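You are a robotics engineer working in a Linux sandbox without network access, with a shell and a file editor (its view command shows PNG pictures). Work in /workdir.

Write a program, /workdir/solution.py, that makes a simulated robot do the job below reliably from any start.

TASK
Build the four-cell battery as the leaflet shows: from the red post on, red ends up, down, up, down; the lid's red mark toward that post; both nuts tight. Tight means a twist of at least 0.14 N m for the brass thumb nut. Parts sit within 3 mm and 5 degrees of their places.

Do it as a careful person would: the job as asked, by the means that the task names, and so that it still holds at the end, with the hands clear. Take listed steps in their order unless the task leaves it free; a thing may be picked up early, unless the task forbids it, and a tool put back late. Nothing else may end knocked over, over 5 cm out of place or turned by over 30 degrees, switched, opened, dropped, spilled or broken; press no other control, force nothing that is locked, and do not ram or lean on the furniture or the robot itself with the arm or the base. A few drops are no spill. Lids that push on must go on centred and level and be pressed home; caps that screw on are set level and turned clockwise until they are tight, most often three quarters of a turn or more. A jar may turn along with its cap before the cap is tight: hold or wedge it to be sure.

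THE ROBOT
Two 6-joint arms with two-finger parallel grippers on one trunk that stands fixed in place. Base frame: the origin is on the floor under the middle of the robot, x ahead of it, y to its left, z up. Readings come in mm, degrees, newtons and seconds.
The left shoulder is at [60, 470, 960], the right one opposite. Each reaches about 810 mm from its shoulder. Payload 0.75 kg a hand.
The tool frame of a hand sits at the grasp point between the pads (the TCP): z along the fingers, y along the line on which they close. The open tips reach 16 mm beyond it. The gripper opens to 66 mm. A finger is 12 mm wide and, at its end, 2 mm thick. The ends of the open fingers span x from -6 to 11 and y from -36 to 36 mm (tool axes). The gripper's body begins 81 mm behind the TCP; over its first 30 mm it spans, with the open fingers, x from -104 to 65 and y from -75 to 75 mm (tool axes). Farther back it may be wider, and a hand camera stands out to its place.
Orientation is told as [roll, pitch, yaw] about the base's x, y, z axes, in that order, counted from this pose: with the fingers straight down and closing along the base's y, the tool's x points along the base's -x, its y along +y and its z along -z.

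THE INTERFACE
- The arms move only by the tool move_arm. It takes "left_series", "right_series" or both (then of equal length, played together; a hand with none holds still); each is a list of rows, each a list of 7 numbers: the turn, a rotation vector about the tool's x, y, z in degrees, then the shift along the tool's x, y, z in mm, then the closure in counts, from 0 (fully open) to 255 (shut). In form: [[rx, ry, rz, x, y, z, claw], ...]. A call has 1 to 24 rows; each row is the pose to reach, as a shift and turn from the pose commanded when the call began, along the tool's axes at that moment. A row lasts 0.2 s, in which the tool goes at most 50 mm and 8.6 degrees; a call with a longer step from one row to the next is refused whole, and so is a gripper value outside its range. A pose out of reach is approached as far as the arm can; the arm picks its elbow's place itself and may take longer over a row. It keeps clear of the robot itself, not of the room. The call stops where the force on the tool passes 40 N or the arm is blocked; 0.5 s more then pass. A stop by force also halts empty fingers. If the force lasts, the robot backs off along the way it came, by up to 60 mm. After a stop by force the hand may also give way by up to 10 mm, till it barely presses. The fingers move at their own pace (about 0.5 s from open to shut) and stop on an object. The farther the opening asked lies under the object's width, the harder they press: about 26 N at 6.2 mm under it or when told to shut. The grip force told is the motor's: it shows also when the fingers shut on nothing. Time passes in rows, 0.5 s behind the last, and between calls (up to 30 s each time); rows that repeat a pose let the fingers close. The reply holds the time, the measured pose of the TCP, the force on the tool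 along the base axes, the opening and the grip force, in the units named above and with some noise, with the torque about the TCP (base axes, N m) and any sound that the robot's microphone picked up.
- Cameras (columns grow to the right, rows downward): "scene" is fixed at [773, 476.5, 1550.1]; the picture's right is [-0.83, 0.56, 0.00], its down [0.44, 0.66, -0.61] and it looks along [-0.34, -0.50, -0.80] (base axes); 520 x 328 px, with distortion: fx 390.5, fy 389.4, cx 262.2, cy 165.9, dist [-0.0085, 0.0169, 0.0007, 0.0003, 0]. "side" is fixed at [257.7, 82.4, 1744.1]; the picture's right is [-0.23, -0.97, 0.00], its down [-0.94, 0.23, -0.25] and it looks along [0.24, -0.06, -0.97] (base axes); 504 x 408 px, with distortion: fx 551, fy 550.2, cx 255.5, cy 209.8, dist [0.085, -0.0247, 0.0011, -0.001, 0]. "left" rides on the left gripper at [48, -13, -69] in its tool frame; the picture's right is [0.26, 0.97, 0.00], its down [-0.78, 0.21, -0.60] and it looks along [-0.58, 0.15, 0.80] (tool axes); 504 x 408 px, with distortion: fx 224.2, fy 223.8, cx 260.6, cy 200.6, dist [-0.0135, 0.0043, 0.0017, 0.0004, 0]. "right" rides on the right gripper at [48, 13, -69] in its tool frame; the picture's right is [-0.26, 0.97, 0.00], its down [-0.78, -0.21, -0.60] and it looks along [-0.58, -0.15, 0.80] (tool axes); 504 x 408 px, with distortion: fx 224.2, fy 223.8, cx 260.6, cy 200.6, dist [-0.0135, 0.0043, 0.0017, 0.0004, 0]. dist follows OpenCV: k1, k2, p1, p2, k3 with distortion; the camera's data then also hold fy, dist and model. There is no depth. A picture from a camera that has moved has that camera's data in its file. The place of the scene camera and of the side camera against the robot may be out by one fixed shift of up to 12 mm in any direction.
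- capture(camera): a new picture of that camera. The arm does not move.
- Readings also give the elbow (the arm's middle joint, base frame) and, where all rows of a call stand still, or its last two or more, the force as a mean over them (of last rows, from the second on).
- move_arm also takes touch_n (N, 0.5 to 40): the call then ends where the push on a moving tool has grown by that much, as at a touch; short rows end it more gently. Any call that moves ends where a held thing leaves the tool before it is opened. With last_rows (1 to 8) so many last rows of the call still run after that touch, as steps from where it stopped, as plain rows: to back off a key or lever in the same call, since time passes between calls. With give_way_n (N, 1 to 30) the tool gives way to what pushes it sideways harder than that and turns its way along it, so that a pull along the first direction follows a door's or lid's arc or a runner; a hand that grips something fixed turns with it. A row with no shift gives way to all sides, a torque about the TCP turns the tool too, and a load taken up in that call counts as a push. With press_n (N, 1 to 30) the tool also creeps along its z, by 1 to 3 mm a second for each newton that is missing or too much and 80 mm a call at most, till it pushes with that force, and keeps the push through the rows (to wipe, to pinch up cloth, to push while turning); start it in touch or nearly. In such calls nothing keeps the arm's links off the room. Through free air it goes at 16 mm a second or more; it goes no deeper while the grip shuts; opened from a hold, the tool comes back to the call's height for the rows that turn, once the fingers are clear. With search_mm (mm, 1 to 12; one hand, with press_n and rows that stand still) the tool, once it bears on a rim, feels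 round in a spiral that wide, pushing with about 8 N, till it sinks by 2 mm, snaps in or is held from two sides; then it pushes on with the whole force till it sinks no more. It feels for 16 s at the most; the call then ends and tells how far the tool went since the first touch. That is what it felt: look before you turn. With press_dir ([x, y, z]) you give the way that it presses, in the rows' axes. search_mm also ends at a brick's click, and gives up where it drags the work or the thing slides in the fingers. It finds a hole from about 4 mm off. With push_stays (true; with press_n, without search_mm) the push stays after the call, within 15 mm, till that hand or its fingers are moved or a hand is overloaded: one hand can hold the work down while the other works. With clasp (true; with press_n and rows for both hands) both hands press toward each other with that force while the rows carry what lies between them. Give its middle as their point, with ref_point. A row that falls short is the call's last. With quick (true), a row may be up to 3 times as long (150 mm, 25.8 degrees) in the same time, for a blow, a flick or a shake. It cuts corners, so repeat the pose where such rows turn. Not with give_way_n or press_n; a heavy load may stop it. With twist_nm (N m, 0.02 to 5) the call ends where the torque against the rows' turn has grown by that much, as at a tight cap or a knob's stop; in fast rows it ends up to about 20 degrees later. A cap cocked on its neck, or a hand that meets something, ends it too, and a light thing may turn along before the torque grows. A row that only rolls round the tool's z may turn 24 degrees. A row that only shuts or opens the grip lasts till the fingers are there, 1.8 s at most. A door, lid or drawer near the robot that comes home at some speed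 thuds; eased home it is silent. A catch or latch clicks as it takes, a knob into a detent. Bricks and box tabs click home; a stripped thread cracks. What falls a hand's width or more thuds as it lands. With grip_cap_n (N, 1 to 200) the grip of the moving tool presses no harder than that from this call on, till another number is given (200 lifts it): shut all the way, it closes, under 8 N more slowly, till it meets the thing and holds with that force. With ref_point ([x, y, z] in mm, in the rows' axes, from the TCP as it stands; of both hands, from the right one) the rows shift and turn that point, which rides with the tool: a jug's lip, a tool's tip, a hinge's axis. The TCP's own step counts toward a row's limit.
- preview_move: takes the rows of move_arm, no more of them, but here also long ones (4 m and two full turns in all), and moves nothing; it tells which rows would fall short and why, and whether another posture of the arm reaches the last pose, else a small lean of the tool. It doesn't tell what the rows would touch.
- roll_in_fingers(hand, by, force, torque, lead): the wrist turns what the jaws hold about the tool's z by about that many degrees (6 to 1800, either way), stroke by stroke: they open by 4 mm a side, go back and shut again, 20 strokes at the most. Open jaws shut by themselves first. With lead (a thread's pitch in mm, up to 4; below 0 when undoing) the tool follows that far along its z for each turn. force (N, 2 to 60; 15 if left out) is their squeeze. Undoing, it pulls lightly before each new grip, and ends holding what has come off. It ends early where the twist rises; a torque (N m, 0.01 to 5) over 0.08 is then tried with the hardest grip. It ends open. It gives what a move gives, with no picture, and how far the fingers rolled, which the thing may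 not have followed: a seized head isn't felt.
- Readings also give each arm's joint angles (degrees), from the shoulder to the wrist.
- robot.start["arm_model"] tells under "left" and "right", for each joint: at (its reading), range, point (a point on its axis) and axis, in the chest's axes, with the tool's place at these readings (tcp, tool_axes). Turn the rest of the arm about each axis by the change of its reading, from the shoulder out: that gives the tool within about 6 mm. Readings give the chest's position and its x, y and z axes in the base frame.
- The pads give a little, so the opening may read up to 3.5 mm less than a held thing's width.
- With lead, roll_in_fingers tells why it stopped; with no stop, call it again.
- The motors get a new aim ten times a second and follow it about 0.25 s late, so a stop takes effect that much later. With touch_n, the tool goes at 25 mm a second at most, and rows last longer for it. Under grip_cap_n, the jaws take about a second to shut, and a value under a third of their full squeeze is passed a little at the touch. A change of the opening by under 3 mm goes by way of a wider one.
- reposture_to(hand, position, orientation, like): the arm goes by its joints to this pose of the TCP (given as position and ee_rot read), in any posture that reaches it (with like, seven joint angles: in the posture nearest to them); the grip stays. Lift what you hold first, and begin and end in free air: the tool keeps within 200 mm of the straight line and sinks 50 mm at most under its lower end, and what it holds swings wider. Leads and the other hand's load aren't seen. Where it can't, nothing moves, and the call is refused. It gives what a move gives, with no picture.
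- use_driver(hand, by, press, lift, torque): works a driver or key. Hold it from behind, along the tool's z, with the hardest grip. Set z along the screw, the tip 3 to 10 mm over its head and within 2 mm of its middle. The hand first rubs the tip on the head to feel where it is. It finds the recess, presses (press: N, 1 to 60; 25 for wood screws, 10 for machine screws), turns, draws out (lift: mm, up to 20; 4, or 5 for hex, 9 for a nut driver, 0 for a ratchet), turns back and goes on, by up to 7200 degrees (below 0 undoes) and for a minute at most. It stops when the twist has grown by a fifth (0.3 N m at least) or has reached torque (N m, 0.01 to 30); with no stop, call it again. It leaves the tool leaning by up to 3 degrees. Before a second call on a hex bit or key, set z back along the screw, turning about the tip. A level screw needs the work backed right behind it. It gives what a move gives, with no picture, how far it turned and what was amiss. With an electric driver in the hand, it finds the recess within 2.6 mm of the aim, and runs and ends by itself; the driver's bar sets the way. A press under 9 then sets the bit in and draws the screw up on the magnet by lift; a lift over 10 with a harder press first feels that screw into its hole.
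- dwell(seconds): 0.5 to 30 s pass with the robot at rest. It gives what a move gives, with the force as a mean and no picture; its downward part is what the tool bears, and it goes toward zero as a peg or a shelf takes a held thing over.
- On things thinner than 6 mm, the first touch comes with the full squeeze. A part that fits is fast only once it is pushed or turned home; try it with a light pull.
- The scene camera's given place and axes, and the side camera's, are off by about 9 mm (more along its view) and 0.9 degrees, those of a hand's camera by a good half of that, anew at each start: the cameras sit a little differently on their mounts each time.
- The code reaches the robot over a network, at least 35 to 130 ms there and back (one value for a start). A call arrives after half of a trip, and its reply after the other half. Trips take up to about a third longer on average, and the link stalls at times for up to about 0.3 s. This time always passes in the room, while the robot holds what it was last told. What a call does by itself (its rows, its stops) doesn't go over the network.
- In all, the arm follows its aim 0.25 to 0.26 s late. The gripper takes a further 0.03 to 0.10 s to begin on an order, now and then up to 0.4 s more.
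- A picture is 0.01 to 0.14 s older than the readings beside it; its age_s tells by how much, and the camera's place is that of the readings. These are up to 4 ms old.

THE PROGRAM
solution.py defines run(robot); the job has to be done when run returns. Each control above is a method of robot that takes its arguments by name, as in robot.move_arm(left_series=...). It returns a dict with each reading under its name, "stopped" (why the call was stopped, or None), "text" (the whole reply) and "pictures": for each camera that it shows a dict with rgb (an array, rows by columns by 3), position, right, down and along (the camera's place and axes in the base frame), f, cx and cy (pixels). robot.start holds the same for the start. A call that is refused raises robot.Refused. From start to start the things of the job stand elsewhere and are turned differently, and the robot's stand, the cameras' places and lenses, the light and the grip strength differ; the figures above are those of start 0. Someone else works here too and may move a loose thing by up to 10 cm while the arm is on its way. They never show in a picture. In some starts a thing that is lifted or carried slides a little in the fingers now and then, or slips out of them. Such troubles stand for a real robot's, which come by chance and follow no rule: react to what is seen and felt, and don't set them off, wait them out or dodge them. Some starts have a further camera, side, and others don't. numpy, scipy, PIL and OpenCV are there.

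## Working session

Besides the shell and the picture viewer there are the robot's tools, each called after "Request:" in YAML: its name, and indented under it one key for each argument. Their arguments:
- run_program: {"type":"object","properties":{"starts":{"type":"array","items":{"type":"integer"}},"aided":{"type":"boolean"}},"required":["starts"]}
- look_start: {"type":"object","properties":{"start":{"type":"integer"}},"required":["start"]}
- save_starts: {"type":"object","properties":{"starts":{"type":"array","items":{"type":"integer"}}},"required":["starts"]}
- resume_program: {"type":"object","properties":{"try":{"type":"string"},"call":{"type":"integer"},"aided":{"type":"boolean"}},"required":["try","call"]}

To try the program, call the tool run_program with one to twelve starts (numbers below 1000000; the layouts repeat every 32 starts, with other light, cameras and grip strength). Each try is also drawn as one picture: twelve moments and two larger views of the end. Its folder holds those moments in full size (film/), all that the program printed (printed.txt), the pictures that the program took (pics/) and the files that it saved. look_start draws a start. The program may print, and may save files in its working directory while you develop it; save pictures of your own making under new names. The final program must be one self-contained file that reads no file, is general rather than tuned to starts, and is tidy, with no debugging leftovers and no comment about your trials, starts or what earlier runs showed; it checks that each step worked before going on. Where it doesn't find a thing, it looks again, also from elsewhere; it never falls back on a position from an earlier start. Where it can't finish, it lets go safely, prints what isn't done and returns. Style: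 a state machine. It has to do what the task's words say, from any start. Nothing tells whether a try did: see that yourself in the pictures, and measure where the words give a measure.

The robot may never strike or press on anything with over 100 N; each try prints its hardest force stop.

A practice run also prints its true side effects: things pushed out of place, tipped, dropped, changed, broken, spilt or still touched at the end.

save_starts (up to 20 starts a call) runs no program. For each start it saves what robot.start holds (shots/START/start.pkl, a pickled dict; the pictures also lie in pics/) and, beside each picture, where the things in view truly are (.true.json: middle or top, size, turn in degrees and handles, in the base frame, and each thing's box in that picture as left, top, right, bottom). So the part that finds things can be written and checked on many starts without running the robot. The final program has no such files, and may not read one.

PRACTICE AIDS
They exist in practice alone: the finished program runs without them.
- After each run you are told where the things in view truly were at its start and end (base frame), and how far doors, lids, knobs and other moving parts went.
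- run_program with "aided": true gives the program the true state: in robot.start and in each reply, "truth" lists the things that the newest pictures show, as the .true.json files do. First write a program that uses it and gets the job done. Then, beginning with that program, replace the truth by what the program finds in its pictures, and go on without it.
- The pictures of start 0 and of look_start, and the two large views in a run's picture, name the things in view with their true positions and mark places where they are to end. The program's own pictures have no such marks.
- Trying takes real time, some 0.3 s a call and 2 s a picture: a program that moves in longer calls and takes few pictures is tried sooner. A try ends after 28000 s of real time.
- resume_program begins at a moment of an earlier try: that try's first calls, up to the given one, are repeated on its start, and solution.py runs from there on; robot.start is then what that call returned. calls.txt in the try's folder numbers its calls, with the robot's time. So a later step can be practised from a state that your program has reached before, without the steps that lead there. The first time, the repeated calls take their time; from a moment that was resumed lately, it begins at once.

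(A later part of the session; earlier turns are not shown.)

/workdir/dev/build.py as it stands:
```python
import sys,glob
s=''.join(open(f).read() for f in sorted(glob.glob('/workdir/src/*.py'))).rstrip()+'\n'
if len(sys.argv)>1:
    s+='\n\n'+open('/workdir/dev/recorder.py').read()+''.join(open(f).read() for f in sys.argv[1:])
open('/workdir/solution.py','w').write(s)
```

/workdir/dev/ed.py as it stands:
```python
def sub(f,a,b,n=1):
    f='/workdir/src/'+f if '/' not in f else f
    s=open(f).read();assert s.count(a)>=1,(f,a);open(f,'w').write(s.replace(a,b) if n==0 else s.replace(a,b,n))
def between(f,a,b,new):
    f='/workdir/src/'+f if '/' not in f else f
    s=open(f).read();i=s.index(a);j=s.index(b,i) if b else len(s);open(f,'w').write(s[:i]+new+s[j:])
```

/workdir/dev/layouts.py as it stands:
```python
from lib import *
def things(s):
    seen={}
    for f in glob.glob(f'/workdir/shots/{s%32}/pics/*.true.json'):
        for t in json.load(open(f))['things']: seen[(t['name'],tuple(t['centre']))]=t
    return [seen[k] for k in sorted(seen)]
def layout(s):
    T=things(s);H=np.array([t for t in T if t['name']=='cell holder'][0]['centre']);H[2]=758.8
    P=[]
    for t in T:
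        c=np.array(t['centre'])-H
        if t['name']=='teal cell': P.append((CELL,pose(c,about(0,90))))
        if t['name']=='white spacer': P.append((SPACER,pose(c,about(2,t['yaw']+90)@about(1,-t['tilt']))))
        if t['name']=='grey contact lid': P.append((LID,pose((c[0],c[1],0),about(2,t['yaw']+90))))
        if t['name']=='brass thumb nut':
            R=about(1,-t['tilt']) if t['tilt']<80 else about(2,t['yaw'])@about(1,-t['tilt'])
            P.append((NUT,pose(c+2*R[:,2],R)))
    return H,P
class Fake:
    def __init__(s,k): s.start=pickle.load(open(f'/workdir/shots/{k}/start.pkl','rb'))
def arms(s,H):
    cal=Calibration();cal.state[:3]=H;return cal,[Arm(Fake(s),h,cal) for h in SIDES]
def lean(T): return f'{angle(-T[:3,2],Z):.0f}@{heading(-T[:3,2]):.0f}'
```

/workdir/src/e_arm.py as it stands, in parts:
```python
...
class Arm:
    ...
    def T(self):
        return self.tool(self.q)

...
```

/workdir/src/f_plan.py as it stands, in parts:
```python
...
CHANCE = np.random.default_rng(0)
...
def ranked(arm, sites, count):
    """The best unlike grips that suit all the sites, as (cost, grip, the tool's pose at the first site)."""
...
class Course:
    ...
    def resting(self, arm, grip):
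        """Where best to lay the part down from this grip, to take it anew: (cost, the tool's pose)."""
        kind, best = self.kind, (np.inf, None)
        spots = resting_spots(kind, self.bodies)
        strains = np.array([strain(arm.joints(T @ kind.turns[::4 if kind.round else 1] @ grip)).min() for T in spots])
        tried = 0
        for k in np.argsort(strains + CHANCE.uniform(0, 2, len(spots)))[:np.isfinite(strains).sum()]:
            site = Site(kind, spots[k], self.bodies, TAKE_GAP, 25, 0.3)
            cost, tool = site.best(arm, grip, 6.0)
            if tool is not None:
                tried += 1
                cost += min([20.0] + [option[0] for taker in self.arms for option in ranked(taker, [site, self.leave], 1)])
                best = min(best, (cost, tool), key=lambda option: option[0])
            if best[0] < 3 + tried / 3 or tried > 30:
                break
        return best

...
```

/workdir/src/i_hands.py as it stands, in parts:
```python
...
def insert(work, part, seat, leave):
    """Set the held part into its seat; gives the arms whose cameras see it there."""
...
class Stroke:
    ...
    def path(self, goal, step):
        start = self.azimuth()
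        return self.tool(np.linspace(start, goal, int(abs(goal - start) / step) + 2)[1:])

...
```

```bash
cd /workdir; cat /tmp/pa.txt; python3 - <<'E'
import sys;sys.path.insert(0,'dev')
from ed import *
sub('f_plan.py',"""        tried = 0
        for k in np.argsort(strains + CHANCE.uniform(0, 2, len(spots)))[:np.isfinite(strains).sum()]:""","""        risks, tried = np.array([1.5 * (T[0, 3] < -85) for T in spots]), 0
        for k in np.argsort(strains + risks + CHANCE.uniform(0, 2, len(spots)))[:np.isfinite(strains).sum()]:""")
sub('f_plan.py',"""                cost += min([20.0] + [option[0] for taker in self.arms for option in ranked(taker, [site, self.leave], 1)])
""","""                onward = [option[0] for taker in self.arms for option in ranked(taker, [site, self.leave], 1)]
                cost += risks[k] + min(onward, default=20.0)
""")
E
cd dev;export OMP_NUM_THREADS=1; (timeout 560 python3 -u fake.py 16 > /tmp/f1.txt 2>&1 &) ; timeout 400 python3 -u fake.py 3 > /tmp/f3.txt 2>&1; for f in /tmp/f1.txt /tmp/f3.txt; do grep -a '!!' $f | cut -c1-200| head; tail -7 $f | cut -c1-300; echo; done
```

```text
start 3 [435. -40.] | n r25q57 rest1[-107.  105.] 23s | n l15q98 0.2 15q64 12s | n r17q117 0.1 0q65 13s 
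start 22 [435.  10.] | n l10q75 0.2 10q71 12s   R482:0.90 f1.00/0.2mm0d L483:0.00 f1.00/0.1mm0d sit [-0.0 0.1 4.7 0.1 -0.2 -0.0] 
#book c483 t865  holder [0.0 0.0 0.0]
#screw_down c483 t865  stroke right 110 42 R488:0.94 f1.00/0.4mm0d R490:0.94 f0.98/0.2mm0d 110 110 110 110 110 110 110 110 110 110 110 R539:0.99 f0.98/0.2mm0d sit [0.1 -0.0 2.0 0.4 -0.1 -0.0] R542:0.94 f1.00/0.2mm0d R544:0.95 f1.00/0.1mm0d 110 110 110 110 110 110 110 110 0S 35 0S 35 0S R603:0.95 f1.
#screw_down c603 t1123  stroke left 120 38 L607:1.00 f1.00/0.1mm0d L609:1.00 f1.00/0.0mm0d 0S 35 0S 35 0S L636:1.00 f1.00/0.1mm0d sit [0.1 0.1 -0.1 0.1 -0.1 -0.0] 
#review c636 t1177  L639:0.97 sit [-0.0 0.0 0.1 -0.1 -0.1 -0.0] sit [0.0 0.0 -0.1 0.1 -0.1 -0.0] sit [0.0 0.0 0.0 -0.1 -0.1 -0.0] sit [0.1 0.0 0.0 -0.0 -0.1 -0.2] sit [-0.1 0.0 0.1 -0.1 -0.4 -0.1] sit [0.2 0.0 -0.0 0.0 0.1 0.0] sit [0.3 -0.1 0.0 0.0 -0.1 -0.0] L641:0.98 R646:0.97 R648:0.97 
#clear c648 t1202  
#report c650 t1209  Not done: the cell 4 is not seen to sit right.

  R451:0.99 f0.97/0.3mm0d L452:0.86 f1.00/0.3mm0d sit [-0.0 0.2 4.7 0.2 0.0 0.0] 
#book c452 t816  holder [0.1 -0.2 0.0]
#screw_down c452 t816  stroke right 180 0 R457:0.91 f0.98/0.5mm0d R459:0.91 f0.97/0.0mm0d 180 180 180 180 180 180 180 R505:0.84 f0.97/0.3mm0d sit [-0.0 0.1 1.5 -0.2 0.4 0.0] R508:0.95 f0.95/0.4mm0d R510:0.89 f0.98/0.1mm0d 180 180 180 180 0S 35 0S 35 0S R561:0.96 f0.98/0.5mm1d sit [-0.2 0.3 -0.5 0.5 
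#screw_down c561 t1050  stroke left 150 32 L565:0.99 f1.00/0.3mm0d L567:1.00 f1.00/0.1mm0d 0S 35 0S 35 0S L594:0.99 f1.00/0.2mm0d sit [0.1 0.1 -0.1 0.1 0.2 0.0] 
#review c594 t1106  L597:0.97 sit [0.1 -0.1 -0.1 -0.0 -0.1 -0.0] NOSIT [-1.7 0.3 -4.4 0.1 0.3 0.0] sit [-0.2 0.0 -0.0 0.3 0.2 0.0] sit [0.0 0.0 0.0 -0.1 -0.1 -0.0] sit [0.1 0.0 -0.0 0.0 -0.0 0.0] sit [0.1 -0.0 0.1 -0.1 -0.4 -0.1] sit [0.3 0.0 -0.1 -0.1 0.1 -0.0] sit [0.3 -0.0 -0.0 -0.1 -0.0 -0.0] L6
#clear c607 t1133  
#report c609 t1140  Not done: the cell 2 is not seen to sit right.
```

```bash
cd /workdir/dev; cat /tmp/pa.txt; export OMP_NUM_THREADS=1; K=n timeout -s INT 150 python3 -m cProfile -s cumtime p2.py 22 2>&1 | cut -c1-150 | head -32
```

```text
start 3 [435. -40.] | n r25q57 rest1[-107.  105.] 23s | n l15q98 0.2 15q64 12s | n r17q117 0.1 0q65 13s 
start 22 [435.  10.] | n l10q75 0.2 10q71 12s | n l18q101 0.6 80q79 18s 
start 22 [435.  10.] | n l10q75 0.2 10q71 14s | n l18q101 0.6 80q79 19s 
         11534102 function calls (11516348 primitive calls) in 46.059 seconds

   Ordered by: cumulative time

   ncalls  tottime  percall  cumtime  percall filename:lineno(function)
    390/1    0.004    0.000   46.059   46.059 {built-in method builtins.exec}
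        1    0.001    0.001   46.059   46.059 p2.py:1(<module>)
       30    0.023    0.001   44.907    1.497 f_plan.py:60(ranked)
     1818    0.065    0.000   44.476    0.024 f_plan.py:47(best)
    25692    0.114    0.000   43.022    0.002 f_plan.py:37(cost)
    60789   30.201    0.000   42.640    0.001 b_solids.py:152(clearance)
        2    0.000    0.000   32.396   16.198 j_job.py:149(take)
        2    0.000    0.000   16.267    8.133 f_plan.py:131(__init__)
        3    0.000    0.000   16.123    5.374 f_plan.py:176(start)
        8    0.000    0.000   12.536    1.567 j_job.py:51(shut_in)
      420    0.000    0.000   12.519    0.030 {built-in method builtins.any}
       22    0.000    0.000   12.518    0.569 j_job.py:59(<genexpr>)
  2425842   10.169    0.000   10.169    0.000 {method 'reduce' of 'numpy.ufunc' objects}
  1202171    0.507    0.000    9.034    0.000 {method 'max' of 'numpy.ndarray' objects}
  1202171    0.281    0.000    8.527    0.000 _methods.py:41(_amax)
13365/10317    0.013    0.000    6.888    0.001 {built-in method builtins.sorted}
        2    0.000    0.000    6.878    3.439 f_plan.py:172(takings)
        2    0.000    0.000    6.878    3.439 f_plan.py:173(<genexpr>)
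        1    0.000    0.000    3.400    3.400 f_plan.py:192(start_to_rest)
  1201913    0.425    0.000    2.518    0.000 {method 'min' of 'numpy.ndarray' objects}
  1201913    0.248    0.000    2.093    0.000 _methods.py:45(_amin)
     1854    0.056    0.000    1.878    0.001 f_plan.py:31(strains)
     5566    0.012    0.000    1.448    0.000 e_arm.py:147(joints)
     5566    0.189    0.000    1.436    0.000 e_arm.py:83(joints)
       56    0.002    0.000    1.116    0.020 __init__.py:1(<module>)
     5568    0.496    0.000    0.983    0.000 e_arm.py:33(inverse)
```

```bash
cd /workdir; python3 dev/build.py dev/z0.py; python3 -c "import ast;ast.parse(open('solution.py').read())"
```

```text
(no output)
```

Request:
run_program:
  starts: [0,3,8,11,12,16,20,21,22,28,30,31]
  aided: true

```text
start 0: the program ran to its end; ended at 2038 s after 878 calls; force stops 0; side effects: none; picture: runs/031_start0/film.png
truly, at the start (base frame, mm): teal cell middle [540.0, 250.0, 769.0], turned 0.0 degrees; teal cell middle [540.0, 145.0, 769.0], turned 0.0 degrees; teal cell middle [600.0, 250.0, 769.0], turned 0.0 degrees; teal cell middle [600.0, 145.0, 769.0], turned 0.0 degrees; white spacer middle [540.0, -175.0, 763.0], turned -90.0 degrees; grey contact lid middle [653.0, -256.0, 766.0], turned 51.0 degrees; brass thumb nut middle [490.0, -132.0, 758.0], turned 54.0 degrees; brass thumb nut middle [540.0, -7.0, 766.0], turned -42.0 degrees; cell holder middle [585.0, 10.0, 807.0], turned -90.0 degrees; cream pack board middle [575.0, 10.0, 758.0], turned -90.0 degrees; roll stick middle [595.0, 402.0, 816.0], turned to -0.0 degrees (shut -25.0, open 25.0); transmitter power button middle [595.0, 450.0, 792.0], slid to -0.0 (shut 0.0, open 2.0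); radio transmitter middle [618.0, 450.0, 771.0], turned -90.0 degrees; cell leaflet middle [755.0, 40.0, 883.0], turned -90.0 degrees; throttle stick middle [583.0, 498.0, 813.0], turned to -25.0 degrees (shut -25.0, open 25.0)
truly, at the end (base frame, mm): teal cell middle [584.0, -28.0, 799.0], turned -16.0 degrees; teal cell middle [584.0, 21.0, 799.0], turned -157.0 degrees; teal cell middle [584.0, -4.0, 799.0], turned -7.0 degrees; teal cell middle [584.0, 45.0, 799.0], turned -8.0 degrees; white spacer middle [584.0, 9.0, 823.0], turned -90.0 degrees; grey contact lid middle [585.0, 8.0, 842.0], turned -90.0 degrees; brass thumb nut middle [584.0, -53.0, 849.0], turned -32.0 degrees; brass thumb nut middle [584.0, 69.0, 849.0], turned 160.0 degrees; roll stick middle [595.0, 402.0, 816.0], turned to -0.0 degrees (shut -25.0, open 25.0); transmitter power button middle [595.0, 450.0, 792.0], slid to -0.0 (shut 0.0, open 2.0); radio transmitter middle [618.0, 450.0, 771.0], turned -90.0 degrees
truly, parts that move: roll stick turns from -25 (shut) to 25 (open) degrees: -0 at the start, -0 to -0 on the way, -0 at the end; transmitter power button slides from 0 (shut) to 2 (open) mm: -0 at the start, -0 to -0 on the way, -0 at the end; throttle stick turns from -25 (shut) to 25 (open) degrees: -25 at the start, -25 to -25 on the way, -25 at the end; motor bell turns from 0 (shut) to 360 (open) degrees: 0 at the start, 0 to 0 on the way, 0 at the end; top parts cabinet drawer slides from 0 (shut) to 315 (open) mm: 0 at the start, 0 to 0 on the way, 0 at the end; arming switch turns from -25 (shut) to 25 (open) degrees: -25 at the start, -25 to -25 on the way, -25 at the end; second parts cabinet drawer slides from 0 (shut) to 315 (open) mm: 0 at the start, 0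 to 0 on the way, 0 at the end; pliers handle turns from 0 (shut) to 35 (open) degrees: 0 at the start, 0 to 0 on the way, 0 at the end
calls 878 cpu 285 troubles 1 report c878 t2038  The battery is built and both nuts are tight.

start 3: the program ran to its end; ended at 1031 s after 305 calls; force stops 0; side effects: none; picture: runs/031_start3/film.png
truly, at the start (base frame, mm): teal cell middle [390.0, 200.0, 769.0], turned 0.0 degrees; teal cell middle [390.0, 95.0, 769.0], turned 0.0 degrees; teal cell middle [450.0, 200.0, 769.0], turned 0.0 degrees; teal cell middle [450.0, 95.0, 769.0], turned 0.0 degrees; white spacer middle [390.0, -225.0, 763.0], turned -90.0 degrees; grey contact lid middle [460.0, -225.0, 774.0], turned -90.0 degrees; brass thumb nut middle [478.0, 5.0, 766.0], turned -26.0 degrees; brass thumb nut middle [340.0, -180.0, 758.0], turned 34.0 degrees; radio transmitter middle [467.0, 400.0, 771.0], turned -90.0 degrees; throttle stick middle [433.0, 448.0, 813.0], turned to -25.0 degrees (shut -25.0, open 25.0); cell holder middle [435.0, -40.0, 807.0], turned -90.0 degrees; cream pack board middle [425.0, -40.0, 758.0], turned -90.0 degrees; arming switch middle [500.0, 469.0, 806.0], turned to -25.0 degrees (shut -25.0, open 25.0); cell leaflet middle [606.0, -6.0, 883.0], turned -90.0 degrees; tare button middle [632.0, 425.0, 772.0], slid to -0.0 (shut 0.0, open 2.0); red propeller nut middle [736.0, -229.0, 947.0], turned -90.0 degrees
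truly, at the end (base frame, mm): teal cell middle [391.0, 200.0, 770.0], turned 179.0 degrees; teal cell middle [391.0, 95.0, 770.0], turned 178.0 degrees; teal cell middle [451.0, 200.0, 770.0], turned 179.0 degrees; teal cell middle [451.0, 95.0, 769.0], turned 0.0 degrees; white spacer middle [391.0, -225.0, 763.0], turned -90.0 degrees; grey contact lid middle [461.0, -225.0, 774.0], turned -90.0 degrees; brass thumb nut middle [372.0, -111.0, 766.0], turned -154.0 degrees; brass thumb nut middle [340.0, -180.0, 758.0], turned 34.0 degrees; roll stick middle [445.0, 352.0, 816.0], turned to -0.0 degrees (shut -25.0, open 25.0); radio transmitter middle [467.0, 400.0, 771.0], turned -90.0 degrees; arming switch middle [500.0, 469.0, 806.0], turned to -25.0 degrees (shut -25.0, open 25.0); cell holder middle [436.0, -41.0, 807.0], turned -90.0 degrees; cream pack board middle [426.0, -40.0, 758.0], turned -90.0 degrees; tare button middle [632.0, 425.0, 772.0], slid to -0.0 (shut 0.0, open 2.0); red propeller nut middle [736.0, -229.0, 947.0], turned -90.0 degrees; motor bell middle [736.0, -229.0, 925.0], turned to 0.0 degrees (shut 0.0, open 360.0)
truly, parts that move: throttle stick turns from -25 (shut) to 25 (open) degrees: -25 at the start, -25 to -25 on the way, -25 at the end; arming switch turns from -25 (shut) to 25 (open) degrees: -25 at the start, -25 to -25 on the way, -25 at the end; tare button slides from 0 (shut) to 2 (open) mm: -0 at the start, -0 to -0 on the way, -0 at the end; motor bell turns from 0 (shut) to 360 (open) degrees: 0 at the start, 0 to 0 on the way, 0 at the end; roll stick turns from -25 (shut) to 25 (open) degrees: -0 at the start, -0 to -0 on the way, -0 at the end; scale power button slides from 0 (shut) to 2 (open) mm: -0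 at the start, -0 to -0 on the way, -0 at the end; transmitter power button slides from 0 (shut) to 2 (open) mm: -0 at the start, -0 to -0 on the way, -0 at the end; pliers handle turns from 0 (shut) to 35 (open) degrees: 0 at the start, 0 to 0 on the way, 0 at the end
calls 305 cpu 447 troubles 13 the black post is not in place; the nut on the red post is not tight; the nut on the black post is not tight.

start 8: the program ran to its end; ended at 153 s after 44 calls; force stops 0; side effects: none; picture: runs/031_start8/film.png
truly, at the start (base frame, mm): teal cell middle [440.0, 150.0, 769.0], turned 0.0 degrees; teal cell middle [440.0, 45.0, 769.0], turned 0.0 degrees; teal cell middle [500.0, 150.0, 769.0], turned 0.0 degrees; teal cell middle [500.0, 45.0, 769.0], turned 0.0 degrees; white spacer middle [406.0, -240.0, 763.0], turned -109.0 degrees; grey contact lid middle [510.0, -275.0, 774.0], turned -90.0 degrees; brass thumb nut middle [388.0, 133.0, 757.0], turned -13.0 degrees; brass thumb nut middle [392.0, -347.0, 760.0], turned 36.0 degrees; cell holder middle [485.0, -90.0, 807.0], turned -90.0 degrees; cream pack board middle [475.0, -90.0, 758.0], turned -90.0 degrees; cell leaflet middle [655.0, -60.0, 883.0], turned -90.0 degrees; roll stick middle [495.0, 302.0, 816.0], turned to -0.0 degrees (shut -25.0, open 25.0); transmitter power button middle [495.0, 350.0, 792.0], slid to -0.0 (shut 0.0, open 2.0); throttle stick middle [483.0, 398.0, 813.0], turned to -25.0 degrees (shut -25.0, open 25.0); radio transmitter middle [518.0, 350.0, 771.0], turned -90.0 degrees
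truly, at the end (base frame, mm): teal cell middle [440.0, 150.0, 769.0], turned 0.0 degrees; teal cell middle [440.0, 45.0, 769.0], turned 0.0 degrees; teal cell middle [500.0, 150.0, 769.0], turned 0.0 degrees; teal cell middle [500.0, 45.0, 769.0], turned 0.0 degrees; white spacer middle [406.0, -240.0, 763.0], turned -109.0 degrees; grey contact lid middle [510.0, -275.0, 774.0], turned -90.0 degrees; brass thumb nut middle [388.0, 133.0, 757.0], turned -13.0 degrees; brass thumb nut middle [392.0, -347.0, 760.0], turned 36.0 degrees; roll stick middle [495.0, 302.0, 816.0], turned to -0.0 degrees (shut -25.0, open 25.0); throttle stick middle [483.0, 398.0, 813.0], turned to -25.0 degrees (shut -25.0, open 25.0); transmitter power button middle [495.0, 350.0, 792.0], slid to -0.0 (shut 0.0, open 2.0); radio transmitter middle [518.0, 350.0, 771.0], turned -90.0 degrees; arming switch middle [550.0, 418.0, 806.0], turned to -25.0 degrees (shut -25.0, open 25.0); cell holder middle [485.0, -90.0, 807.0], turned -90.0 degrees; cream pack board middle [475.0, -90.0, 758.0], turned -90.0 degrees; cell leaflet middle [655.0, -60.0, 883.0], turned -90.0 degrees
truly, parts that move: roll stick turns from -25 (shut) to 25 (open) degrees: -0 at the start, -0 to -0 on the way, -0 at the end; transmitter power button slides from 0 (shut) to 2 (open) mm: -0 at the start, -0 to -0 on the way, -0 at the end; throttle stick turns from -25 (shut) to 25 (open) degrees: -25 at the start, -25 to -25 on the way, -25 at the end; arming switch turns from -25 (shut) to 25 (open) degrees: -25 at the start, -25 to -25 on the way, -25 at the end; tare button slides from 0 (shut) to 2 (open) mm: -0 at the start, -0 to -0 on the way, -0 at the end; motor bell turns from 0 (shut) to 360 (open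) degrees: 0 at the start, 0 to 0 on the way, 0 at the end; scale power button slides from 0 (shut) to 2 (open) mm: -0 at the start, -0 to -0 on the way, -0 at the end
calls 44 cpu 40 troubles 14 the black post is not in place; the nut on the red post is not tight; the nut on the black post is not tight.

start 11: the program ran to its end; ended at 1841 s after 810 calls; force stops 0; side effects: none; picture: runs/031_start11/film.png
truly, at the start (base frame, mm): teal cell middle [490.0, 200.0, 769.0], turned 0.0 degrees; teal cell middle [490.0, 95.0, 769.0], turned 0.0 degrees; teal cell middle [550.0, 200.0, 769.0], turned 0.0 degrees; teal cell middle [550.0, 95.0, 769.0], turned 0.0 degrees; white spacer middle [445.0, -164.0, 761.0], turned -85.0 degrees; grey contact lid middle [500.0, -311.0, 774.0], turned -156.0 degrees; brass thumb nut middle [452.0, 38.0, 766.0], turned -11.0 degrees; brass thumb nut middle [609.0, -287.0, 758.0], turned -65.0 degrees; cell holder middle [535.0, -40.0, 807.0], turned -90.0 degrees; roll stick middle [545.0, 352.0, 816.0], turned to -0.0 degrees (shut -25.0, open 25.0); cream pack board middle [525.0, -40.0, 758.0], turned -90.0 degrees; transmitter power button middle [545.0, 400.0, 792.0], slid to -0.0 (shut 0.0, open 2.0); throttle stick middle [533.0, 448.0, 813.0], turned to -25.0 degrees (shut -25.0, open 25.0); radio transmitter middle [567.0, 400.0, 771.0], turned -90.0 degrees; cell leaflet middle [705.0, -10.0, 883.0], turned -90.0 degrees; arming switch middle [600.0, 469.0, 806.0], turned to -25.0 degrees (shut -25.0, open 25.0)
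truly, at the end (base frame, mm): teal cell middle [535.0, -78.0, 799.0], turned 143.0 degrees; teal cell middle [535.0, -29.0, 799.0], turned -90.0 degrees; teal cell middle [535.0, -54.0, 799.0], turned -7.0 degrees; teal cell middle [534.0, -5.0, 799.0], turned 130.0 degrees; white spacer middle [534.0, -41.0, 823.0], turned -90.0 degrees; grey contact lid middle [535.0, -42.0, 842.0], turned -90.0 degrees; brass thumb nut middle [535.0, 20.0, 849.0], turned 178.0 degrees; brass thumb nut middle [535.0, -102.0, 849.0], turned -77.0 degrees; roll stick middle [545.0, 352.0, 816.0], turned to -0.0 degrees (shut -25.0, open 25.0); throttle stick middle [533.0, 448.0, 813.0], turned to -25.0 degrees (shut -25.0, open 25.0); radio transmitter middle [567.0, 400.0, 771.0], turned -90.0 degrees; arming switch middle [600.0, 469.0, 806.0], turned to -25.0 degrees (shut -25.0, open 25.0); cell holder middle [535.0, -41.0, 807.0], turned -90.0 degrees; cream pack board middle [525.0, -41.0, 758.0], turned -90.0 degrees
truly, parts that move: roll stick turns from -25 (shut) to 25 (open) degrees: -0 at the start, -0 to -0 on the way, -0 at the end; transmitter power button slides from 0 (shut) to 2 (open) mm: -0 at the start, -0 to -0 on the way, -0 at the end; throttle stick turns from -25 (shut) to 25 (open) degrees: -25 at the start, -25 to -25 on the way, -25 at the end; arming switch turns from -25 (shut) to 25 (open) degrees: -25 at the start, -25 to -25 on the way, -25 at the end; motor bell turns from 0 (shut) to 360 (open) degrees: 0 at the start, 0 to 0 on the way, 0 at the end; top parts cabinet drawer slides from 0 (shut) to 315 (open) mm: 0 at the start, 0 to 0 on the way, 0 at the end; tare button slides from 0 (shut) to 2 (open) mm: -0 at the start, -0 to -0 on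 the way, -0 at the end; pliers handle turns from 0 (shut) to 35 (open) degrees: 0 at the start, 0 to 0 on the way, 0 at the end
calls 810 cpu 262 troubles 1 report c810 t1841  The battery is built and both nuts are tight.

start 12: the program ran to its end; ended at 1054 s after 396 calls; force stops 0; side effects: lp base tipped; lp cell2 is still touched; picture: runs/031_start12/film.png
truly, at the start (base frame, mm): teal cell middle [490.0, 250.0, 769.0], turned 0.0 degrees; teal cell middle [490.0, 145.0, 769.0], turned 0.0 degrees; teal cell middle [550.0, 250.0, 769.0], turned 0.0 degrees; teal cell middle [550.0, 145.0, 769.0], turned 0.0 degrees; white spacer middle [441.0, -53.0, 761.0], turned -103.0 degrees; grey contact lid middle [560.0, -175.0, 774.0], turned -90.0 degrees; brass thumb nut middle [517.0, -143.0, 766.0], turned -7.0 degrees; brass thumb nut middle [517.0, -272.0, 766.0], turned -83.0 degrees; roll stick middle [545.0, 402.0, 816.0], turned to -0.0 degrees (shut -25.0, open 25.0); cell holder middle [535.0, 10.0, 807.0], turned -90.0 degrees; cream pack board middle [525.0, 10.0, 758.0], turned -90.0 degrees; transmitter power button middle [545.0, 450.0, 792.0], slid to -0.0 (shut 0.0, open 2.0); radio transmitter middle [568.0, 450.0, 771.0], turned -90.0 degrees; throttle stick middle [533.0, 498.0, 813.0], turned to -25.0 degrees (shut -25.0, open 25.0); cell leaflet middle [705.0, 40.0, 883.0], turned -90.0 degrees; arming switch middle [600.0, 518.0, 806.0], turned to -25.0 degrees (shut -25.0, open 25.0)
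truly, at the end (base frame, mm): teal cell middle [489.0, 250.0, 769.0], turned 0.0 degrees; teal cell middle [577.0, 21.0, 774.0], turned -91.0 degrees; teal cell middle [313.0, 310.0, 1006.0], turned -97.0 degrees; teal cell middle [576.0, 46.0, 774.0], turned -115.0 degrees; white spacer middle [473.0, -24.0, 763.0], turned -90.0 degrees; grey contact lid middle [560.0, -175.0, 774.0], turned -90.0 degrees; brass thumb nut middle [487.0, -186.0, 766.0], turned -6.0 degrees; brass thumb nut middle [517.0, -272.0, 766.0], turned -83.0 degrees; roll stick middle [545.0, 402.0, 816.0], turned to -0.0 degrees (shut -25.0, open 25.0); transmitter power button middle [545.0, 450.0, 792.0], slid to -0.0 (shut 0.0, open 2.0); throttle stick middle [533.0, 498.0, 813.0], turned to -25.0 degrees (shut -25.0, open 25.0); radio transmitter middle [568.0, 450.0, 771.0], turned -90.0 degrees; arming switch middle [600.0, 518.0, 806.0], turned to -25.0 degrees (shut -25.0, open 25.0); cell holder middle [573.0, 10.0, 775.0], turned -90.0 degrees; cream pack board middle [524.0, 10.0, 758.0], turned -90.0 degrees
truly, parts that move: roll stick turns from -25 (shut) to 25 (open) degrees: -0 at the start, -0 to -0 on the way, -0 at the end; transmitter power button slides from 0 (shut) to 2 (open) mm: -0 at the start, -0 to -0 on the way, -0 at the end; throttle stick turns from -25 (shut) to 25 (open) degrees: -25 at the start, -25 to -25 on the way, -25 at the end; arming switch turns from -25 (shut) to 25 (open) degrees: -25 at the start, -25 to -25 on the way, -25 at the end; motor bell turns from 0 (shut) to 360 (open) degrees: 0 at the start, 0 to 0 on the way, 0 at the end; top parts cabinet drawer slides from 0 (shut) to 315 (open) mm: 0 at the start, 0 to 0 on the way, 0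 at the end; tare button slides from 0 (shut) to 2 (open) mm: -0 at the start, -0 to -0 on the way, -0 at the end; pliers handle turns from 0 (shut) to 35 (open) degrees: 0 at the start, 0 to 0 on the way, 0 at the end
calls 396 cpu 275 troubles 13 the black post is not in place; the nut on the red post is not tight; the nut on the black post is not tight.

start 16: the program ran to its end; ended at 2329 s after 997 calls; force stops 0; side effects: none; picture: runs/031_start16/film.png
truly, at the start (base frame, mm): teal cell middle [490.0, 250.0, 769.0], turned 0.0 degrees; teal cell middle [490.0, 145.0, 769.0], turned 0.0 degrees; teal cell middle [550.0, 250.0, 769.0], turned 0.0 degrees; teal cell middle [550.0, 145.0, 769.0], turned 0.0 degrees; white spacer middle [467.0, -238.0, 763.0], turned -127.0 degrees; grey contact lid middle [560.0, -175.0, 774.0], turned -90.0 degrees; brass thumb nut middle [413.0, 3.0, 757.0], turned 81.0 degrees; brass thumb nut middle [578.0, 3.0, 766.0], turned 58.0 degrees; cell holder middle [535.0, 10.0, 807.0], turned -90.0 degrees; cream pack board middle [525.0, 10.0, 758.0], turned -90.0 degrees; roll stick middle [545.0, 402.0, 816.0], turned to -0.0 degrees (shut -25.0, open 25.0); transmitter power button middle [545.0, 450.0, 792.0], slid to -0.0 (shut 0.0, open 2.0); cell leaflet middle [705.0, 40.0, 883.0], turned -90.0 degrees
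truly, at the end (base frame, mm): teal cell middle [535.0, -27.0, 799.0], turned 173.0 degrees; teal cell middle [534.0, 23.0, 799.0], turned -90.0 degrees; teal cell middle [535.0, -2.0, 799.0], turned -90.0 degrees; teal cell middle [534.0, 47.0, 799.0], turned -21.0 degrees; white spacer middle [534.0, 10.0, 823.0], turned -90.0 degrees; grey contact lid middle [534.0, 10.0, 842.0], turned -90.0 degrees; brass thumb nut middle [534.0, -51.0, 849.0], turned -106.0 degrees; brass thumb nut middle [534.0, 71.0, 849.0], turned -101.0 degrees; roll stick middle [545.0, 402.0, 816.0], turned to -0.0 degrees (shut -25.0, open 25.0); transmitter power button middle [545.0, 450.0, 792.0], slid to -0.0 (shut 0.0, open 2.0); throttle stick middle [533.0, 498.0, 813.0], turned to -25.0 degrees (shut -25.0, open 25.0); radio transmitter middle [567.0, 450.0, 771.0], turned -90.0 degrees; arming switch middle [600.0, 519.0, 806.0], turned to -25.0 degrees (shut -25.0, open 25.0); cell holder middle [534.0, 10.0, 807.0], turned -90.0 degrees; cream pack board middle [524.0, 11.0, 758.0], turned -90.0 degrees
truly, parts that move: roll stick turns from -25 (shut) to 25 (open) degrees: -0 at the start, -0 to -0 on the way, -0 at the end; transmitter power button slides from 0 (shut) to 2 (open) mm: -0 at the start, -0 to -0 on the way, -0 at the end; throttle stick turns from -25 (shut) to 25 (open) degrees: -25 at the start, -25 to -25 on the way, -25 at the end; arming switch turns from -25 (shut) to 25 (open) degrees: -25 at the start, -25 to -25 on the way, -25 at the end; top parts cabinet drawer slides from 0 (shut) to 315 (open) mm: 0 at the start, 0 to 0 on the way, 0 at the end; motor bell turns from 0 (shut) to 360 (open) degrees: 0 at the start, 0 to 0 on the way, 0 at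 the end; tare button slides from 0 (shut) to 2 (open) mm: -0 at the start, -0 to -0 on the way, -0 at the end; pliers handle turns from 0 (shut) to 35 (open) degrees: 0 at the start, 0 to 0 on the way, 0 at the end
calls 997 cpu 359 troubles 8 report c997 t2329  Not done: the nut on the black post is not tight.

start 20: the program ran to its end; ended at 851 s after 342 calls; force stops 0; side effects: none; picture: runs/031_start20/film.png
truly, at the start (base frame, mm): teal cell middle [440.0, 150.0, 769.0], turned 0.0 degrees; teal cell middle [440.0, 45.0, 769.0], turned 0.0 degrees; teal cell middle [500.0, 150.0, 769.0], turned 0.0 degrees; teal cell middle [500.0, 45.0, 769.0], turned 0.0 degrees; white spacer middle [458.0, -343.0, 763.0], turned -85.0 degrees; grey contact lid middle [510.0, -275.0, 774.0], turned -90.0 degrees; brass thumb nut middle [367.0, 33.0, 757.0], turned 58.0 degrees; brass thumb nut middle [393.0, -92.0, 758.0], turned 153.0 degrees; cell holder middle [485.0, -90.0, 807.0], turned -90.0 degrees; cream pack board middle [475.0, -90.0, 758.0], turned -90.0 degrees; roll stick middle [495.0, 302.0, 816.0], turned to -0.0 degrees (shut -25.0, open 25.0); cell leaflet middle [655.0, -60.0, 883.0], turned -90.0 degrees; transmitter power button middle [495.0, 350.0, 792.0], slid to -0.0 (shut 0.0, open 2.0); throttle stick middle [483.0, 398.0, 813.0], turned to -25.0 degrees (shut -25.0, open 25.0); radio transmitter middle [518.0, 350.0, 771.0], turned -90.0 degrees; arming switch middle [550.0, 418.0, 806.0], turned to -25.0 degrees (shut -25.0, open 25.0)
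truly, at the end (base frame, mm): teal cell middle [485.0, -127.0, 799.0], turned -1.0 degrees; teal cell middle [484.0, -77.0, 799.0], turned -91.0 degrees; teal cell middle [484.0, -102.0, 799.0], turned -97.0 degrees; teal cell middle [485.0, -53.0, 799.0], turned -31.0 degrees; white spacer middle [484.0, -90.0, 823.0], turned -90.0 degrees; grey contact lid middle [485.0, -89.0, 842.0], turned -90.0 degrees; brass thumb nut middle [367.0, 33.0, 757.0], turned 58.0 degrees; brass thumb nut middle [392.0, -92.0, 758.0], turned 154.0 degrees; roll stick middle [495.0, 302.0, 816.0], turned to -0.0 degrees (shut -25.0, open 25.0); throttle stick middle [483.0, 398.0, 813.0], turned to -25.0 degrees (shut -25.0, open 25.0); transmitter power button middle [495.0, 350.0, 792.0], slid to -0.0 (shut 0.0, open 2.0); radio transmitter middle [518.0, 350.0, 771.0], turned -90.0 degrees; cell holder middle [485.0, -90.0, 807.0], turned -90.0 degrees; cream pack board middle [475.0, -90.0, 758.0], turned -90.0 degrees; cell leaflet middle [655.0, -60.0, 883.0], turned -90.0 degrees; tare button middle [682.0, 375.0, 772.0], slid to -0.0 (shut 0.0, open 2.0)
truly, parts that move: roll stick turns from -25 (shut) to 25 (open) degrees: -0 at the start, -0 to -0 on the way, -0 at the end; transmitter power button slides from 0 (shut) to 2 (open) mm: -0 at the start, -0 to -0 on the way, -0 at the end; throttle stick turns from -25 (shut) to 25 (open) degrees: -25 at the start, -25 to -25 on the way, -25 at the end; arming switch turns from -25 (shut) to 25 (open) degrees: -25 at the start, -25 to -25 on the way, -25 at the end; tare button slides from 0 (shut) to 2 (open) mm: -0 at the start, -0 to -0 on the way, -0 at the end; motor bell turns from 0 (shut) to 360 (open) degrees: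 0 at the start, 0 to 0 on the way, 0 at the end; scale power button slides from 0 (shut) to 2 (open) mm: -0 at the start, -0 to -0 on the way, -0 at the end; pliers handle turns from 0 (shut) to 35 (open) degrees: 0 at the start, 0 to 0 on the way, 0 at the end
calls 342 cpu 242 troubles 14 the black post is not in place; the nut on the red post is not tight; the nut on the black post is not tight.

start 21: the program ran to its end; ended at 2464 s after 771 calls; force stops 0; side effects: lp base tipped; picture: runs/031_start21/film.png
truly, at the start (base frame, mm): teal cell middle [490.0, 250.0, 769.0], turned 0.0 degrees; teal cell middle [490.0, 145.0, 769.0], turned 0.0 degrees; teal cell middle [550.0, 250.0, 769.0], turned 0.0 degrees; teal cell middle [550.0, 145.0, 769.0], turned 0.0 degrees; white spacer middle [511.0, -257.0, 763.0], turned 91.0 degrees; grey contact lid middle [446.0, -247.0, 770.0], turned 94.0 degrees; brass thumb nut middle [422.0, -128.0, 757.0], turned -179.0 degrees; brass thumb nut middle [587.0, -268.0, 766.0], turned 14.0 degrees; roll stick middle [545.0, 402.0, 816.0], turned to -0.0 degrees (shut -25.0, open 25.0); cell holder middle [535.0, 10.0, 807.0], turned -90.0 degrees; cream pack board middle [525.0, 10.0, 758.0], turned -90.0 degrees; transmitter power button middle [545.0, 450.0, 792.0], slid to -0.0 (shut 0.0, open 2.0); radio transmitter middle [568.0, 450.0, 771.0], turned -90.0 degrees; throttle stick middle [533.0, 498.0, 813.0], turned to -25.0 degrees (shut -25.0, open 25.0); cell leaflet middle [705.0, 40.0, 883.0], turned -90.0 degrees
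truly, at the end (base frame, mm): teal cell middle [535.0, -1.0, 794.0], turned -90.0 degrees; teal cell middle [598.0, 20.0, 772.0], turned -90.0 degrees; teal cell middle [537.0, 24.0, 794.0], turned -16.0 degrees; teal cell middle [597.0, 45.0, 772.0], turned 180.0 degrees; white spacer middle [512.0, -258.0, 763.0], turned 90.0 degrees; grey contact lid middle [447.0, -247.0, 770.0], turned 94.0 degrees; brass thumb nut middle [422.0, -128.0, 757.0], turned -179.0 degrees; brass thumb nut middle [587.0, -270.0, 766.0], turned 14.0 degrees; roll stick middle [545.0, 402.0, 816.0], turned to -0.0 degrees (shut -25.0, open 25.0); transmitter power button middle [545.0, 450.0, 792.0], slid to -0.0 (shut 0.0, open 2.0); throttle stick middle [533.0, 498.0, 813.0], turned to -25.0 degrees (shut -25.0, open 25.0); radio transmitter middle [568.0, 450.0, 771.0], turned -90.0 degrees; arming switch middle [600.0, 518.0, 806.0], turned to -25.0 degrees (shut -25.0, open 25.0); cream pack board middle [528.0, 9.0, 758.0], turned -90.0 degrees; cell holder middle [600.0, 8.0, 782.0], turned -90.0 degrees
truly, parts that move: roll stick turns from -25 (shut) to 25 (open) degrees: -0 at the start, -0 to -0 on the way, -0 at the end; transmitter power button slides from 0 (shut) to 2 (open) mm: -0 at the start, -0 to -0 on the way, -0 at the end; throttle stick turns from -25 (shut) to 25 (open) degrees: -25 at the start, -25 to -25 on the way, -25 at the end; arming switch turns from -25 (shut) to 25 (open) degrees: -25 at the start, -25 to -25 on the way, -25 at the end; top parts cabinet drawer slides from 0 (shut) to 315 (open) mm: 0 at the start, 0 to 0 on the way, 0 at the end; motor bell turns from 0 (shut) to 360 (open) degrees: 0 at the start, 0 to 0 on the way, 0 at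 the end; pliers handle turns from 0 (shut) to 35 (open) degrees: 0 at the start, 0 to 0 on the way, -0 at the end; tare button slides from 0 (shut) to 2 (open) mm: -0 at the start, -0 to -0 on the way, -0 at the end
calls 771 cpu 762 troubles 21 the black post is not in place; the nut on the red post is not tight; the nut on the black post is not tight.

start 22: the program ran to its end; ended at 599 s after 205 calls; force stops 0; side effects: lp cell0 is still touched; picture: runs/031_start22/film.png
truly, at the start (base frame, mm): teal cell middle [390.0, 250.0, 769.0], turned 0.0 degrees; teal cell middle [390.0, 145.0, 769.0], turned 0.0 degrees; teal cell middle [450.0, 250.0, 769.0], turned 0.0 degrees; teal cell middle [450.0, 145.0, 769.0], turned 0.0 degrees; white spacer middle [385.0, -259.0, 763.0], turned -70.0 degrees; grey contact lid middle [460.0, -175.0, 774.0], turned -90.0 degrees; brass thumb nut middle [336.0, 159.0, 760.0], turned 97.0 degrees; brass thumb nut middle [374.0, 28.0, 766.0], turned -13.0 degrees; cell holder middle [435.0, 10.0, 807.0], turned -90.0 degrees; cream pack board middle [425.0, 10.0, 758.0], turned -90.0 degrees; roll stick middle [445.0, 402.0, 816.0], turned to -0.0 degrees (shut -25.0, open 25.0); cell leaflet middle [605.0, 40.0, 883.0], turned -90.0 degrees; transmitter power button middle [445.0, 450.0, 792.0], slid to -0.0 (shut 0.0, open 2.0); radio transmitter middle [468.0, 450.0, 771.0], turned -90.0 degrees; red propeller nut middle [736.0, -180.0, 947.0], turned -90.0 degrees; throttle stick middle [433.0, 498.0, 813.0], turned to -25.0 degrees (shut -25.0, open 25.0)
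truly, at the end (base frame, mm): teal cell middle [398.0, -29.0, 898.0], turned -180.0 degrees; teal cell middle [434.0, 23.0, 799.0], turned -90.0 degrees; teal cell middle [434.0, -1.0, 799.0], turned -90.0 degrees; teal cell middle [434.0, 47.0, 799.0], turned -88.0 degrees; white spacer middle [385.0, -259.0, 763.0], turned -70.0 degrees; grey contact lid middle [460.0, -175.0, 774.0], turned -90.0 degrees; brass thumb nut middle [336.0, 159.0, 760.0], turned 97.0 degrees; brass thumb nut middle [374.0, 28.0, 766.0], turned -13.0 degrees; cell holder middle [434.0, 11.0, 807.0], turned -90.0 degrees; cream pack board middle [425.0, 10.0, 758.0], turned -90.0 degrees; cell leaflet middle [605.0, 40.0, 883.0], turned -90.0 degrees; roll stick middle [445.0, 402.0, 816.0], turned to -0.0 degrees (shut -25.0, open 25.0); throttle stick middle [433.0, 498.0, 813.0], turned to -25.0 degrees (shut -25.0, open 25.0); transmitter power button middle [445.0, 450.0, 792.0], slid to -0.0 (shut 0.0, open 2.0); radio transmitter middle [468.0, 450.0, 771.0], turned -90.0 degrees; motor bell middle [736.0, -180.0, 925.0], turned to 0.0 degrees (shut 0.0, open 360.0)
truly, parts that move: roll stick turns from -25 (shut) to 25 (open) degrees: -0 at the start, -0 to -0 on the way, -0 at the end; transmitter power button slides from 0 (shut) to 2 (open) mm: -0 at the start, -0 to -0 on the way, -0 at the end; throttle stick turns from -25 (shut) to 25 (open) degrees: -25 at the start, -25 to -25 on the way, -25 at the end; arming switch turns from -25 (shut) to 25 (open) degrees: -25 at the start, -25 to -25 on the way, -25 at the end; motor bell turns from 0 (shut) to 360 (open) degrees: 0 at the start, 0 to 0 on the way, 0 at the end; top parts cabinet drawer slides from 0 (shut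) to 315 (open) mm: 0 at the start, 0 to 0 on the way, 0 at the end; pliers handle turns from 0 (shut) to 35 (open) degrees: 0 at the start, 0 to 0 on the way, 0 at the end
calls 205 cpu 238 troubles 16 the black post is not in place; the nut on the red post is not tight; the nut on the black post is not tight.

start 28: the program ran to its end; ended at 780 s after 290 calls; force stops 0; side effects: none; picture: runs/031_start28/film.png
truly, at the start (base frame, mm): teal cell middle [440.0, 250.0, 769.0], turned 0.0 degrees; teal cell middle [440.0, 145.0, 769.0], turned 0.0 degrees; teal cell middle [500.0, 250.0, 769.0], turned 0.0 degrees; teal cell middle [500.0, 145.0, 769.0], turned 0.0 degrees; white spacer middle [440.0, -175.0, 763.0], turned -90.0 degrees; grey contact lid middle [510.0, -175.0, 774.0], turned -90.0 degrees; brass thumb nut middle [388.0, 142.0, 760.0], turned -89.0 degrees; brass thumb nut middle [372.0, -205.0, 757.0], turned -41.0 degrees; cell holder middle [485.0, 10.0, 807.0], turned -90.0 degrees; cream pack board middle [475.0, 10.0, 758.0], turned -90.0 degrees; roll stick middle [495.0, 402.0, 816.0], turned to -0.0 degrees (shut -25.0, open 25.0); cell leaflet middle [655.0, 40.0, 883.0], turned -90.0 degrees; transmitter power button middle [495.0, 450.0, 792.0], slid to -0.0 (shut 0.0, open 2.0); radio transmitter middle [518.0, 450.0, 771.0], turned -90.0 degrees
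truly, at the end (base frame, mm): teal cell middle [485.0, -27.0, 799.0], turned 179.0 degrees; teal cell middle [486.0, 23.0, 799.0], turned -90.0 degrees; teal cell middle [485.0, -1.0, 799.0], turned -91.0 degrees; teal cell middle [485.0, 47.0, 799.0], turned -95.0 degrees; white spacer middle [485.0, 11.0, 823.0], turned -90.0 degrees; grey contact lid middle [485.0, 11.0, 842.0], turned -90.0 degrees; brass thumb nut middle [388.0, 142.0, 760.0], turned -89.0 degrees; brass thumb nut middle [372.0, -205.0, 757.0], turned -41.0 degrees; radio transmitter middle [518.0, 450.0, 771.0], turned -90.0 degrees; cell holder middle [485.0, 10.0, 807.0], turned -90.0 degrees; cream pack board middle [475.0, 10.0, 758.0], turned -90.0 degrees
truly, parts that move: roll stick turns from -25 (shut) to 25 (open) degrees: -0 at the start, -0 to -0 on the way, -0 at the end; transmitter power button slides from 0 (shut) to 2 (open) mm: -0 at the start, -0 to -0 on the way, -0 at the end; motor bell turns from 0 (shut) to 360 (open) degrees: 0 at the start, 0 to 0 on the way, 0 at the end; pliers handle turns from 0 (shut) to 35 (open) degrees: 0 at the start, 0 to 0 on the way, 0 at the end; arming switch turns from -25 (shut) to 25 (open) degrees: -25 at the start, -25 to -25 on the way, -25 at the end; throttle stick turns from -25 (shut) to 25 (open) degrees: -25 at the start, -25 to -25 on the way, -25 at the end; top parts cabinet drawer slides from 0 (shut) to 315 (open) mm: 0 at the start, 0 to 0 on the way, 0 at the end; second parts cabinet drawer slides from 0 (shut) to 315 (open) mm: 0 at the start, 0 to 0 on the way, 0 at the end
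calls 290 cpu 251 troubles 14 the black post is not in place; the nut on the red post is not tight; the nut on the black post is not tight.

start 30: the program ran to its end; ended at 905 s after 345 calls; force stops 0; side effects: none; picture: runs/031_start30/film.png
truly, at the start (base frame, mm): teal cell middle [440.0, 150.0, 769.0], turned 0.0 degrees; teal cell middle [440.0, 45.0, 769.0], turned 0.0 degrees; teal cell middle [500.0, 150.0, 769.0], turned 0.0 degrees; teal cell middle [500.0, 45.0, 769.0], turned 0.0 degrees; white spacer middle [440.0, -275.0, 763.0], turned -90.0 degrees; grey contact lid middle [510.0, -275.0, 774.0], turned -90.0 degrees; brass thumb nut middle [386.0, -132.0, 760.0], turned -84.0 degrees; brass thumb nut middle [378.0, -46.0, 757.0], turned -74.0 degrees; cell holder middle [485.0, -90.0, 807.0], turned -90.0 degrees; roll stick middle [495.0, 302.0, 816.0], turned to -0.0 degrees (shut -25.0, open 25.0); cream pack board middle [475.0, -90.0, 758.0], turned -90.0 degrees; transmitter power button middle [495.0, 350.0, 792.0], slid to -0.0 (shut 0.0, open 2.0); cell leaflet middle [655.0, -60.0, 883.0], turned -90.0 degrees; radio transmitter middle [517.0, 350.0, 771.0], turned -90.0 degrees; throttle stick middle [483.0, 398.0, 813.0], turned to -25.0 degrees (shut -25.0, open 25.0)
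truly, at the end (base frame, mm): teal cell middle [484.0, -127.0, 799.0], turned 180.0 degrees; teal cell middle [484.0, -78.0, 799.0], turned -89.0 degrees; teal cell middle [484.0, -103.0, 799.0], turned -97.0 degrees; teal cell middle [484.0, -54.0, 799.0], turned -30.0 degrees; white spacer middle [484.0, -90.0, 823.0], turned -90.0 degrees; grey contact lid middle [484.0, -91.0, 842.0], turned -90.0 degrees; brass thumb nut middle [386.0, -132.0, 760.0], turned -84.0 degrees; brass thumb nut middle [384.0, -54.0, 757.0], turned -82.0 degrees; roll stick middle [495.0, 302.0, 816.0], turned to -0.0 degrees (shut -25.0, open 25.0); throttle stick middle [483.0, 398.0, 813.0], turned to -25.0 degrees (shut -25.0, open 25.0); transmitter power button middle [495.0, 350.0, 792.0], slid to -0.0 (shut 0.0, open 2.0); radio transmitter middle [517.0, 350.0, 771.0], turned -90.0 degrees; arming switch middle [550.0, 419.0, 806.0], turned to -25.0 degrees (shut -25.0, open 25.0); cell holder middle [484.0, -90.0, 807.0], turned -90.0 degrees; cream pack board middle [475.0, -90.0, 758.0], turned -90.0 degrees; cell leaflet middle [655.0, -60.0, 883.0], turned -90.0 degrees
truly, parts that move: roll stick turns from -25 (shut) to 25 (open) degrees: -0 at the start, -0 to -0 on the way, -0 at the end; transmitter power button slides from 0 (shut) to 2 (open) mm: -0 at the start, -0 to -0 on the way, -0 at the end; throttle stick turns from -25 (shut) to 25 (open) degrees: -25 at the start, -25 to -25 on the way, -25 at the end; arming switch turns from -25 (shut) to 25 (open) degrees: -25 at the start, -25 to -25 on the way, -25 at the end; tare button slides from 0 (shut) to 2 (open) mm: -0 at the start, -0 to -0 on the way, -0 at the end; top parts cabinet drawer slides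 from 0 (shut) to 315 (open) mm: 0 at the start, 0 to 0 on the way, 0 at the end
calls 345 cpu 264 troubles 13 the black post is not in place; the nut on the red post is not tight; the nut on the black post is not tight.

start 31: the program ran to its end; ended at 2080 s after 705 calls; force stops 0; side effects: none; picture: runs/031_start31/film.png
truly, at the start (base frame, mm): teal cell middle [490.0, 100.0, 769.0], turned 0.0 degrees; teal cell middle [490.0, -5.0, 769.0], turned 0.0 degrees; teal cell middle [550.0, 100.0, 769.0], turned 0.0 degrees; teal cell middle [550.0, -5.0, 769.0], turned 0.0 degrees; white spacer middle [490.0, -325.0, 763.0], turned -90.0 degrees; grey contact lid middle [560.0, -325.0, 774.0], turned -90.0 degrees; brass thumb nut middle [438.0, 45.0, 759.0], turned -79.0 degrees; brass thumb nut middle [416.0, 5.0, 757.0], turned 101.0 degrees; cell holder middle [535.0, -140.0, 807.0], turned -90.0 degrees; cream pack board middle [525.0, -140.0, 758.0], turned -90.0 degrees; roll stick middle [545.0, 252.0, 816.0], turned to -0.0 degrees (shut -25.0, open 25.0); cell leaflet middle [705.0, -110.0, 883.0], turned -90.0 degrees; transmitter power button middle [545.0, 300.0, 792.0], slid to -0.0 (shut 0.0, open 2.0); throttle stick middle [533.0, 348.0, 813.0], turned to -25.0 degrees (shut -25.0, open 25.0); radio transmitter middle [567.0, 300.0, 771.0], turned -90.0 degrees; arming switch middle [600.0, 369.0, 806.0], turned to -25.0 degrees (shut -25.0, open 25.0)
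truly, at the end (base frame, mm): teal cell middle [535.0, -177.0, 799.0], turned -89.0 degrees; teal cell middle [534.0, -128.0, 799.0], turned -113.0 degrees; teal cell middle [535.0, -153.0, 799.0], turned 91.0 degrees; teal cell middle [534.0, -104.0, 799.0], turned -21.0 degrees; white spacer middle [534.0, -140.0, 823.0], turned 91.0 degrees; grey contact lid middle [598.0, -136.0, 773.0], turned -90.0 degrees; brass thumb nut middle [438.0, 45.0, 759.0], turned -79.0 degrees; brass thumb nut middle [416.0, 5.0, 757.0], turned 101.0 degrees; throttle stick middle [533.0, 348.0, 813.0], turned to -25.0 degrees (shut -25.0, open 25.0); transmitter power button middle [545.0, 300.0, 792.0], slid to -0.0 (shut 0.0, open 2.0); radio transmitter middle [567.0, 300.0, 771.0], turned -90.0 degrees; arming switch middle [600.0, 369.0, 806.0], turned to -25.0 degrees (shut -25.0, open 25.0); cell holder middle [534.0, -140.0, 807.0], turned -89.0 degrees; cream pack board middle [524.0, -140.0, 758.0], turned -90.0 degrees; cell leaflet middle [705.0, -110.0, 883.0], turned -90.0 degrees
truly, parts that move: roll stick turns from -25 (shut) to 25 (open) degrees: -0 at the start, -0 to -0 on the way, -0 at the end; transmitter power button slides from 0 (shut) to 2 (open) mm: -0 at the start, -0 to -0 on the way, -0 at the end; throttle stick turns from -25 (shut) to 25 (open) degrees: -25 at the start, -25 to -25 on the way, -25 at the end; arming switch turns from -25 (shut) to 25 (open) degrees: -25 at the start, -25 to -25 on the way, -25 at the end; top parts cabinet drawer slides from 0 (shut) to 315 (open) mm: 0 at the start, 0 to 0 on the way, 0 at the end; motor bell turns from 0 (shut) to 360 (open) degrees: 0 at the start, 0 to 0 on the way, 0 at the end; tare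 button slides from 0 (shut) to 2 (open) mm: -0 at the start, -0 to -0 on the way, -0 at the end; second parts cabinet drawer slides from 0 (shut) to 315 (open) mm: 0 at the start, 0 to 0 on the way, 0 at the end
calls 705 cpu 576 troubles 14 the black post is not in place; the nut on the red post is not tight; the nut on the black post is not tight.
```

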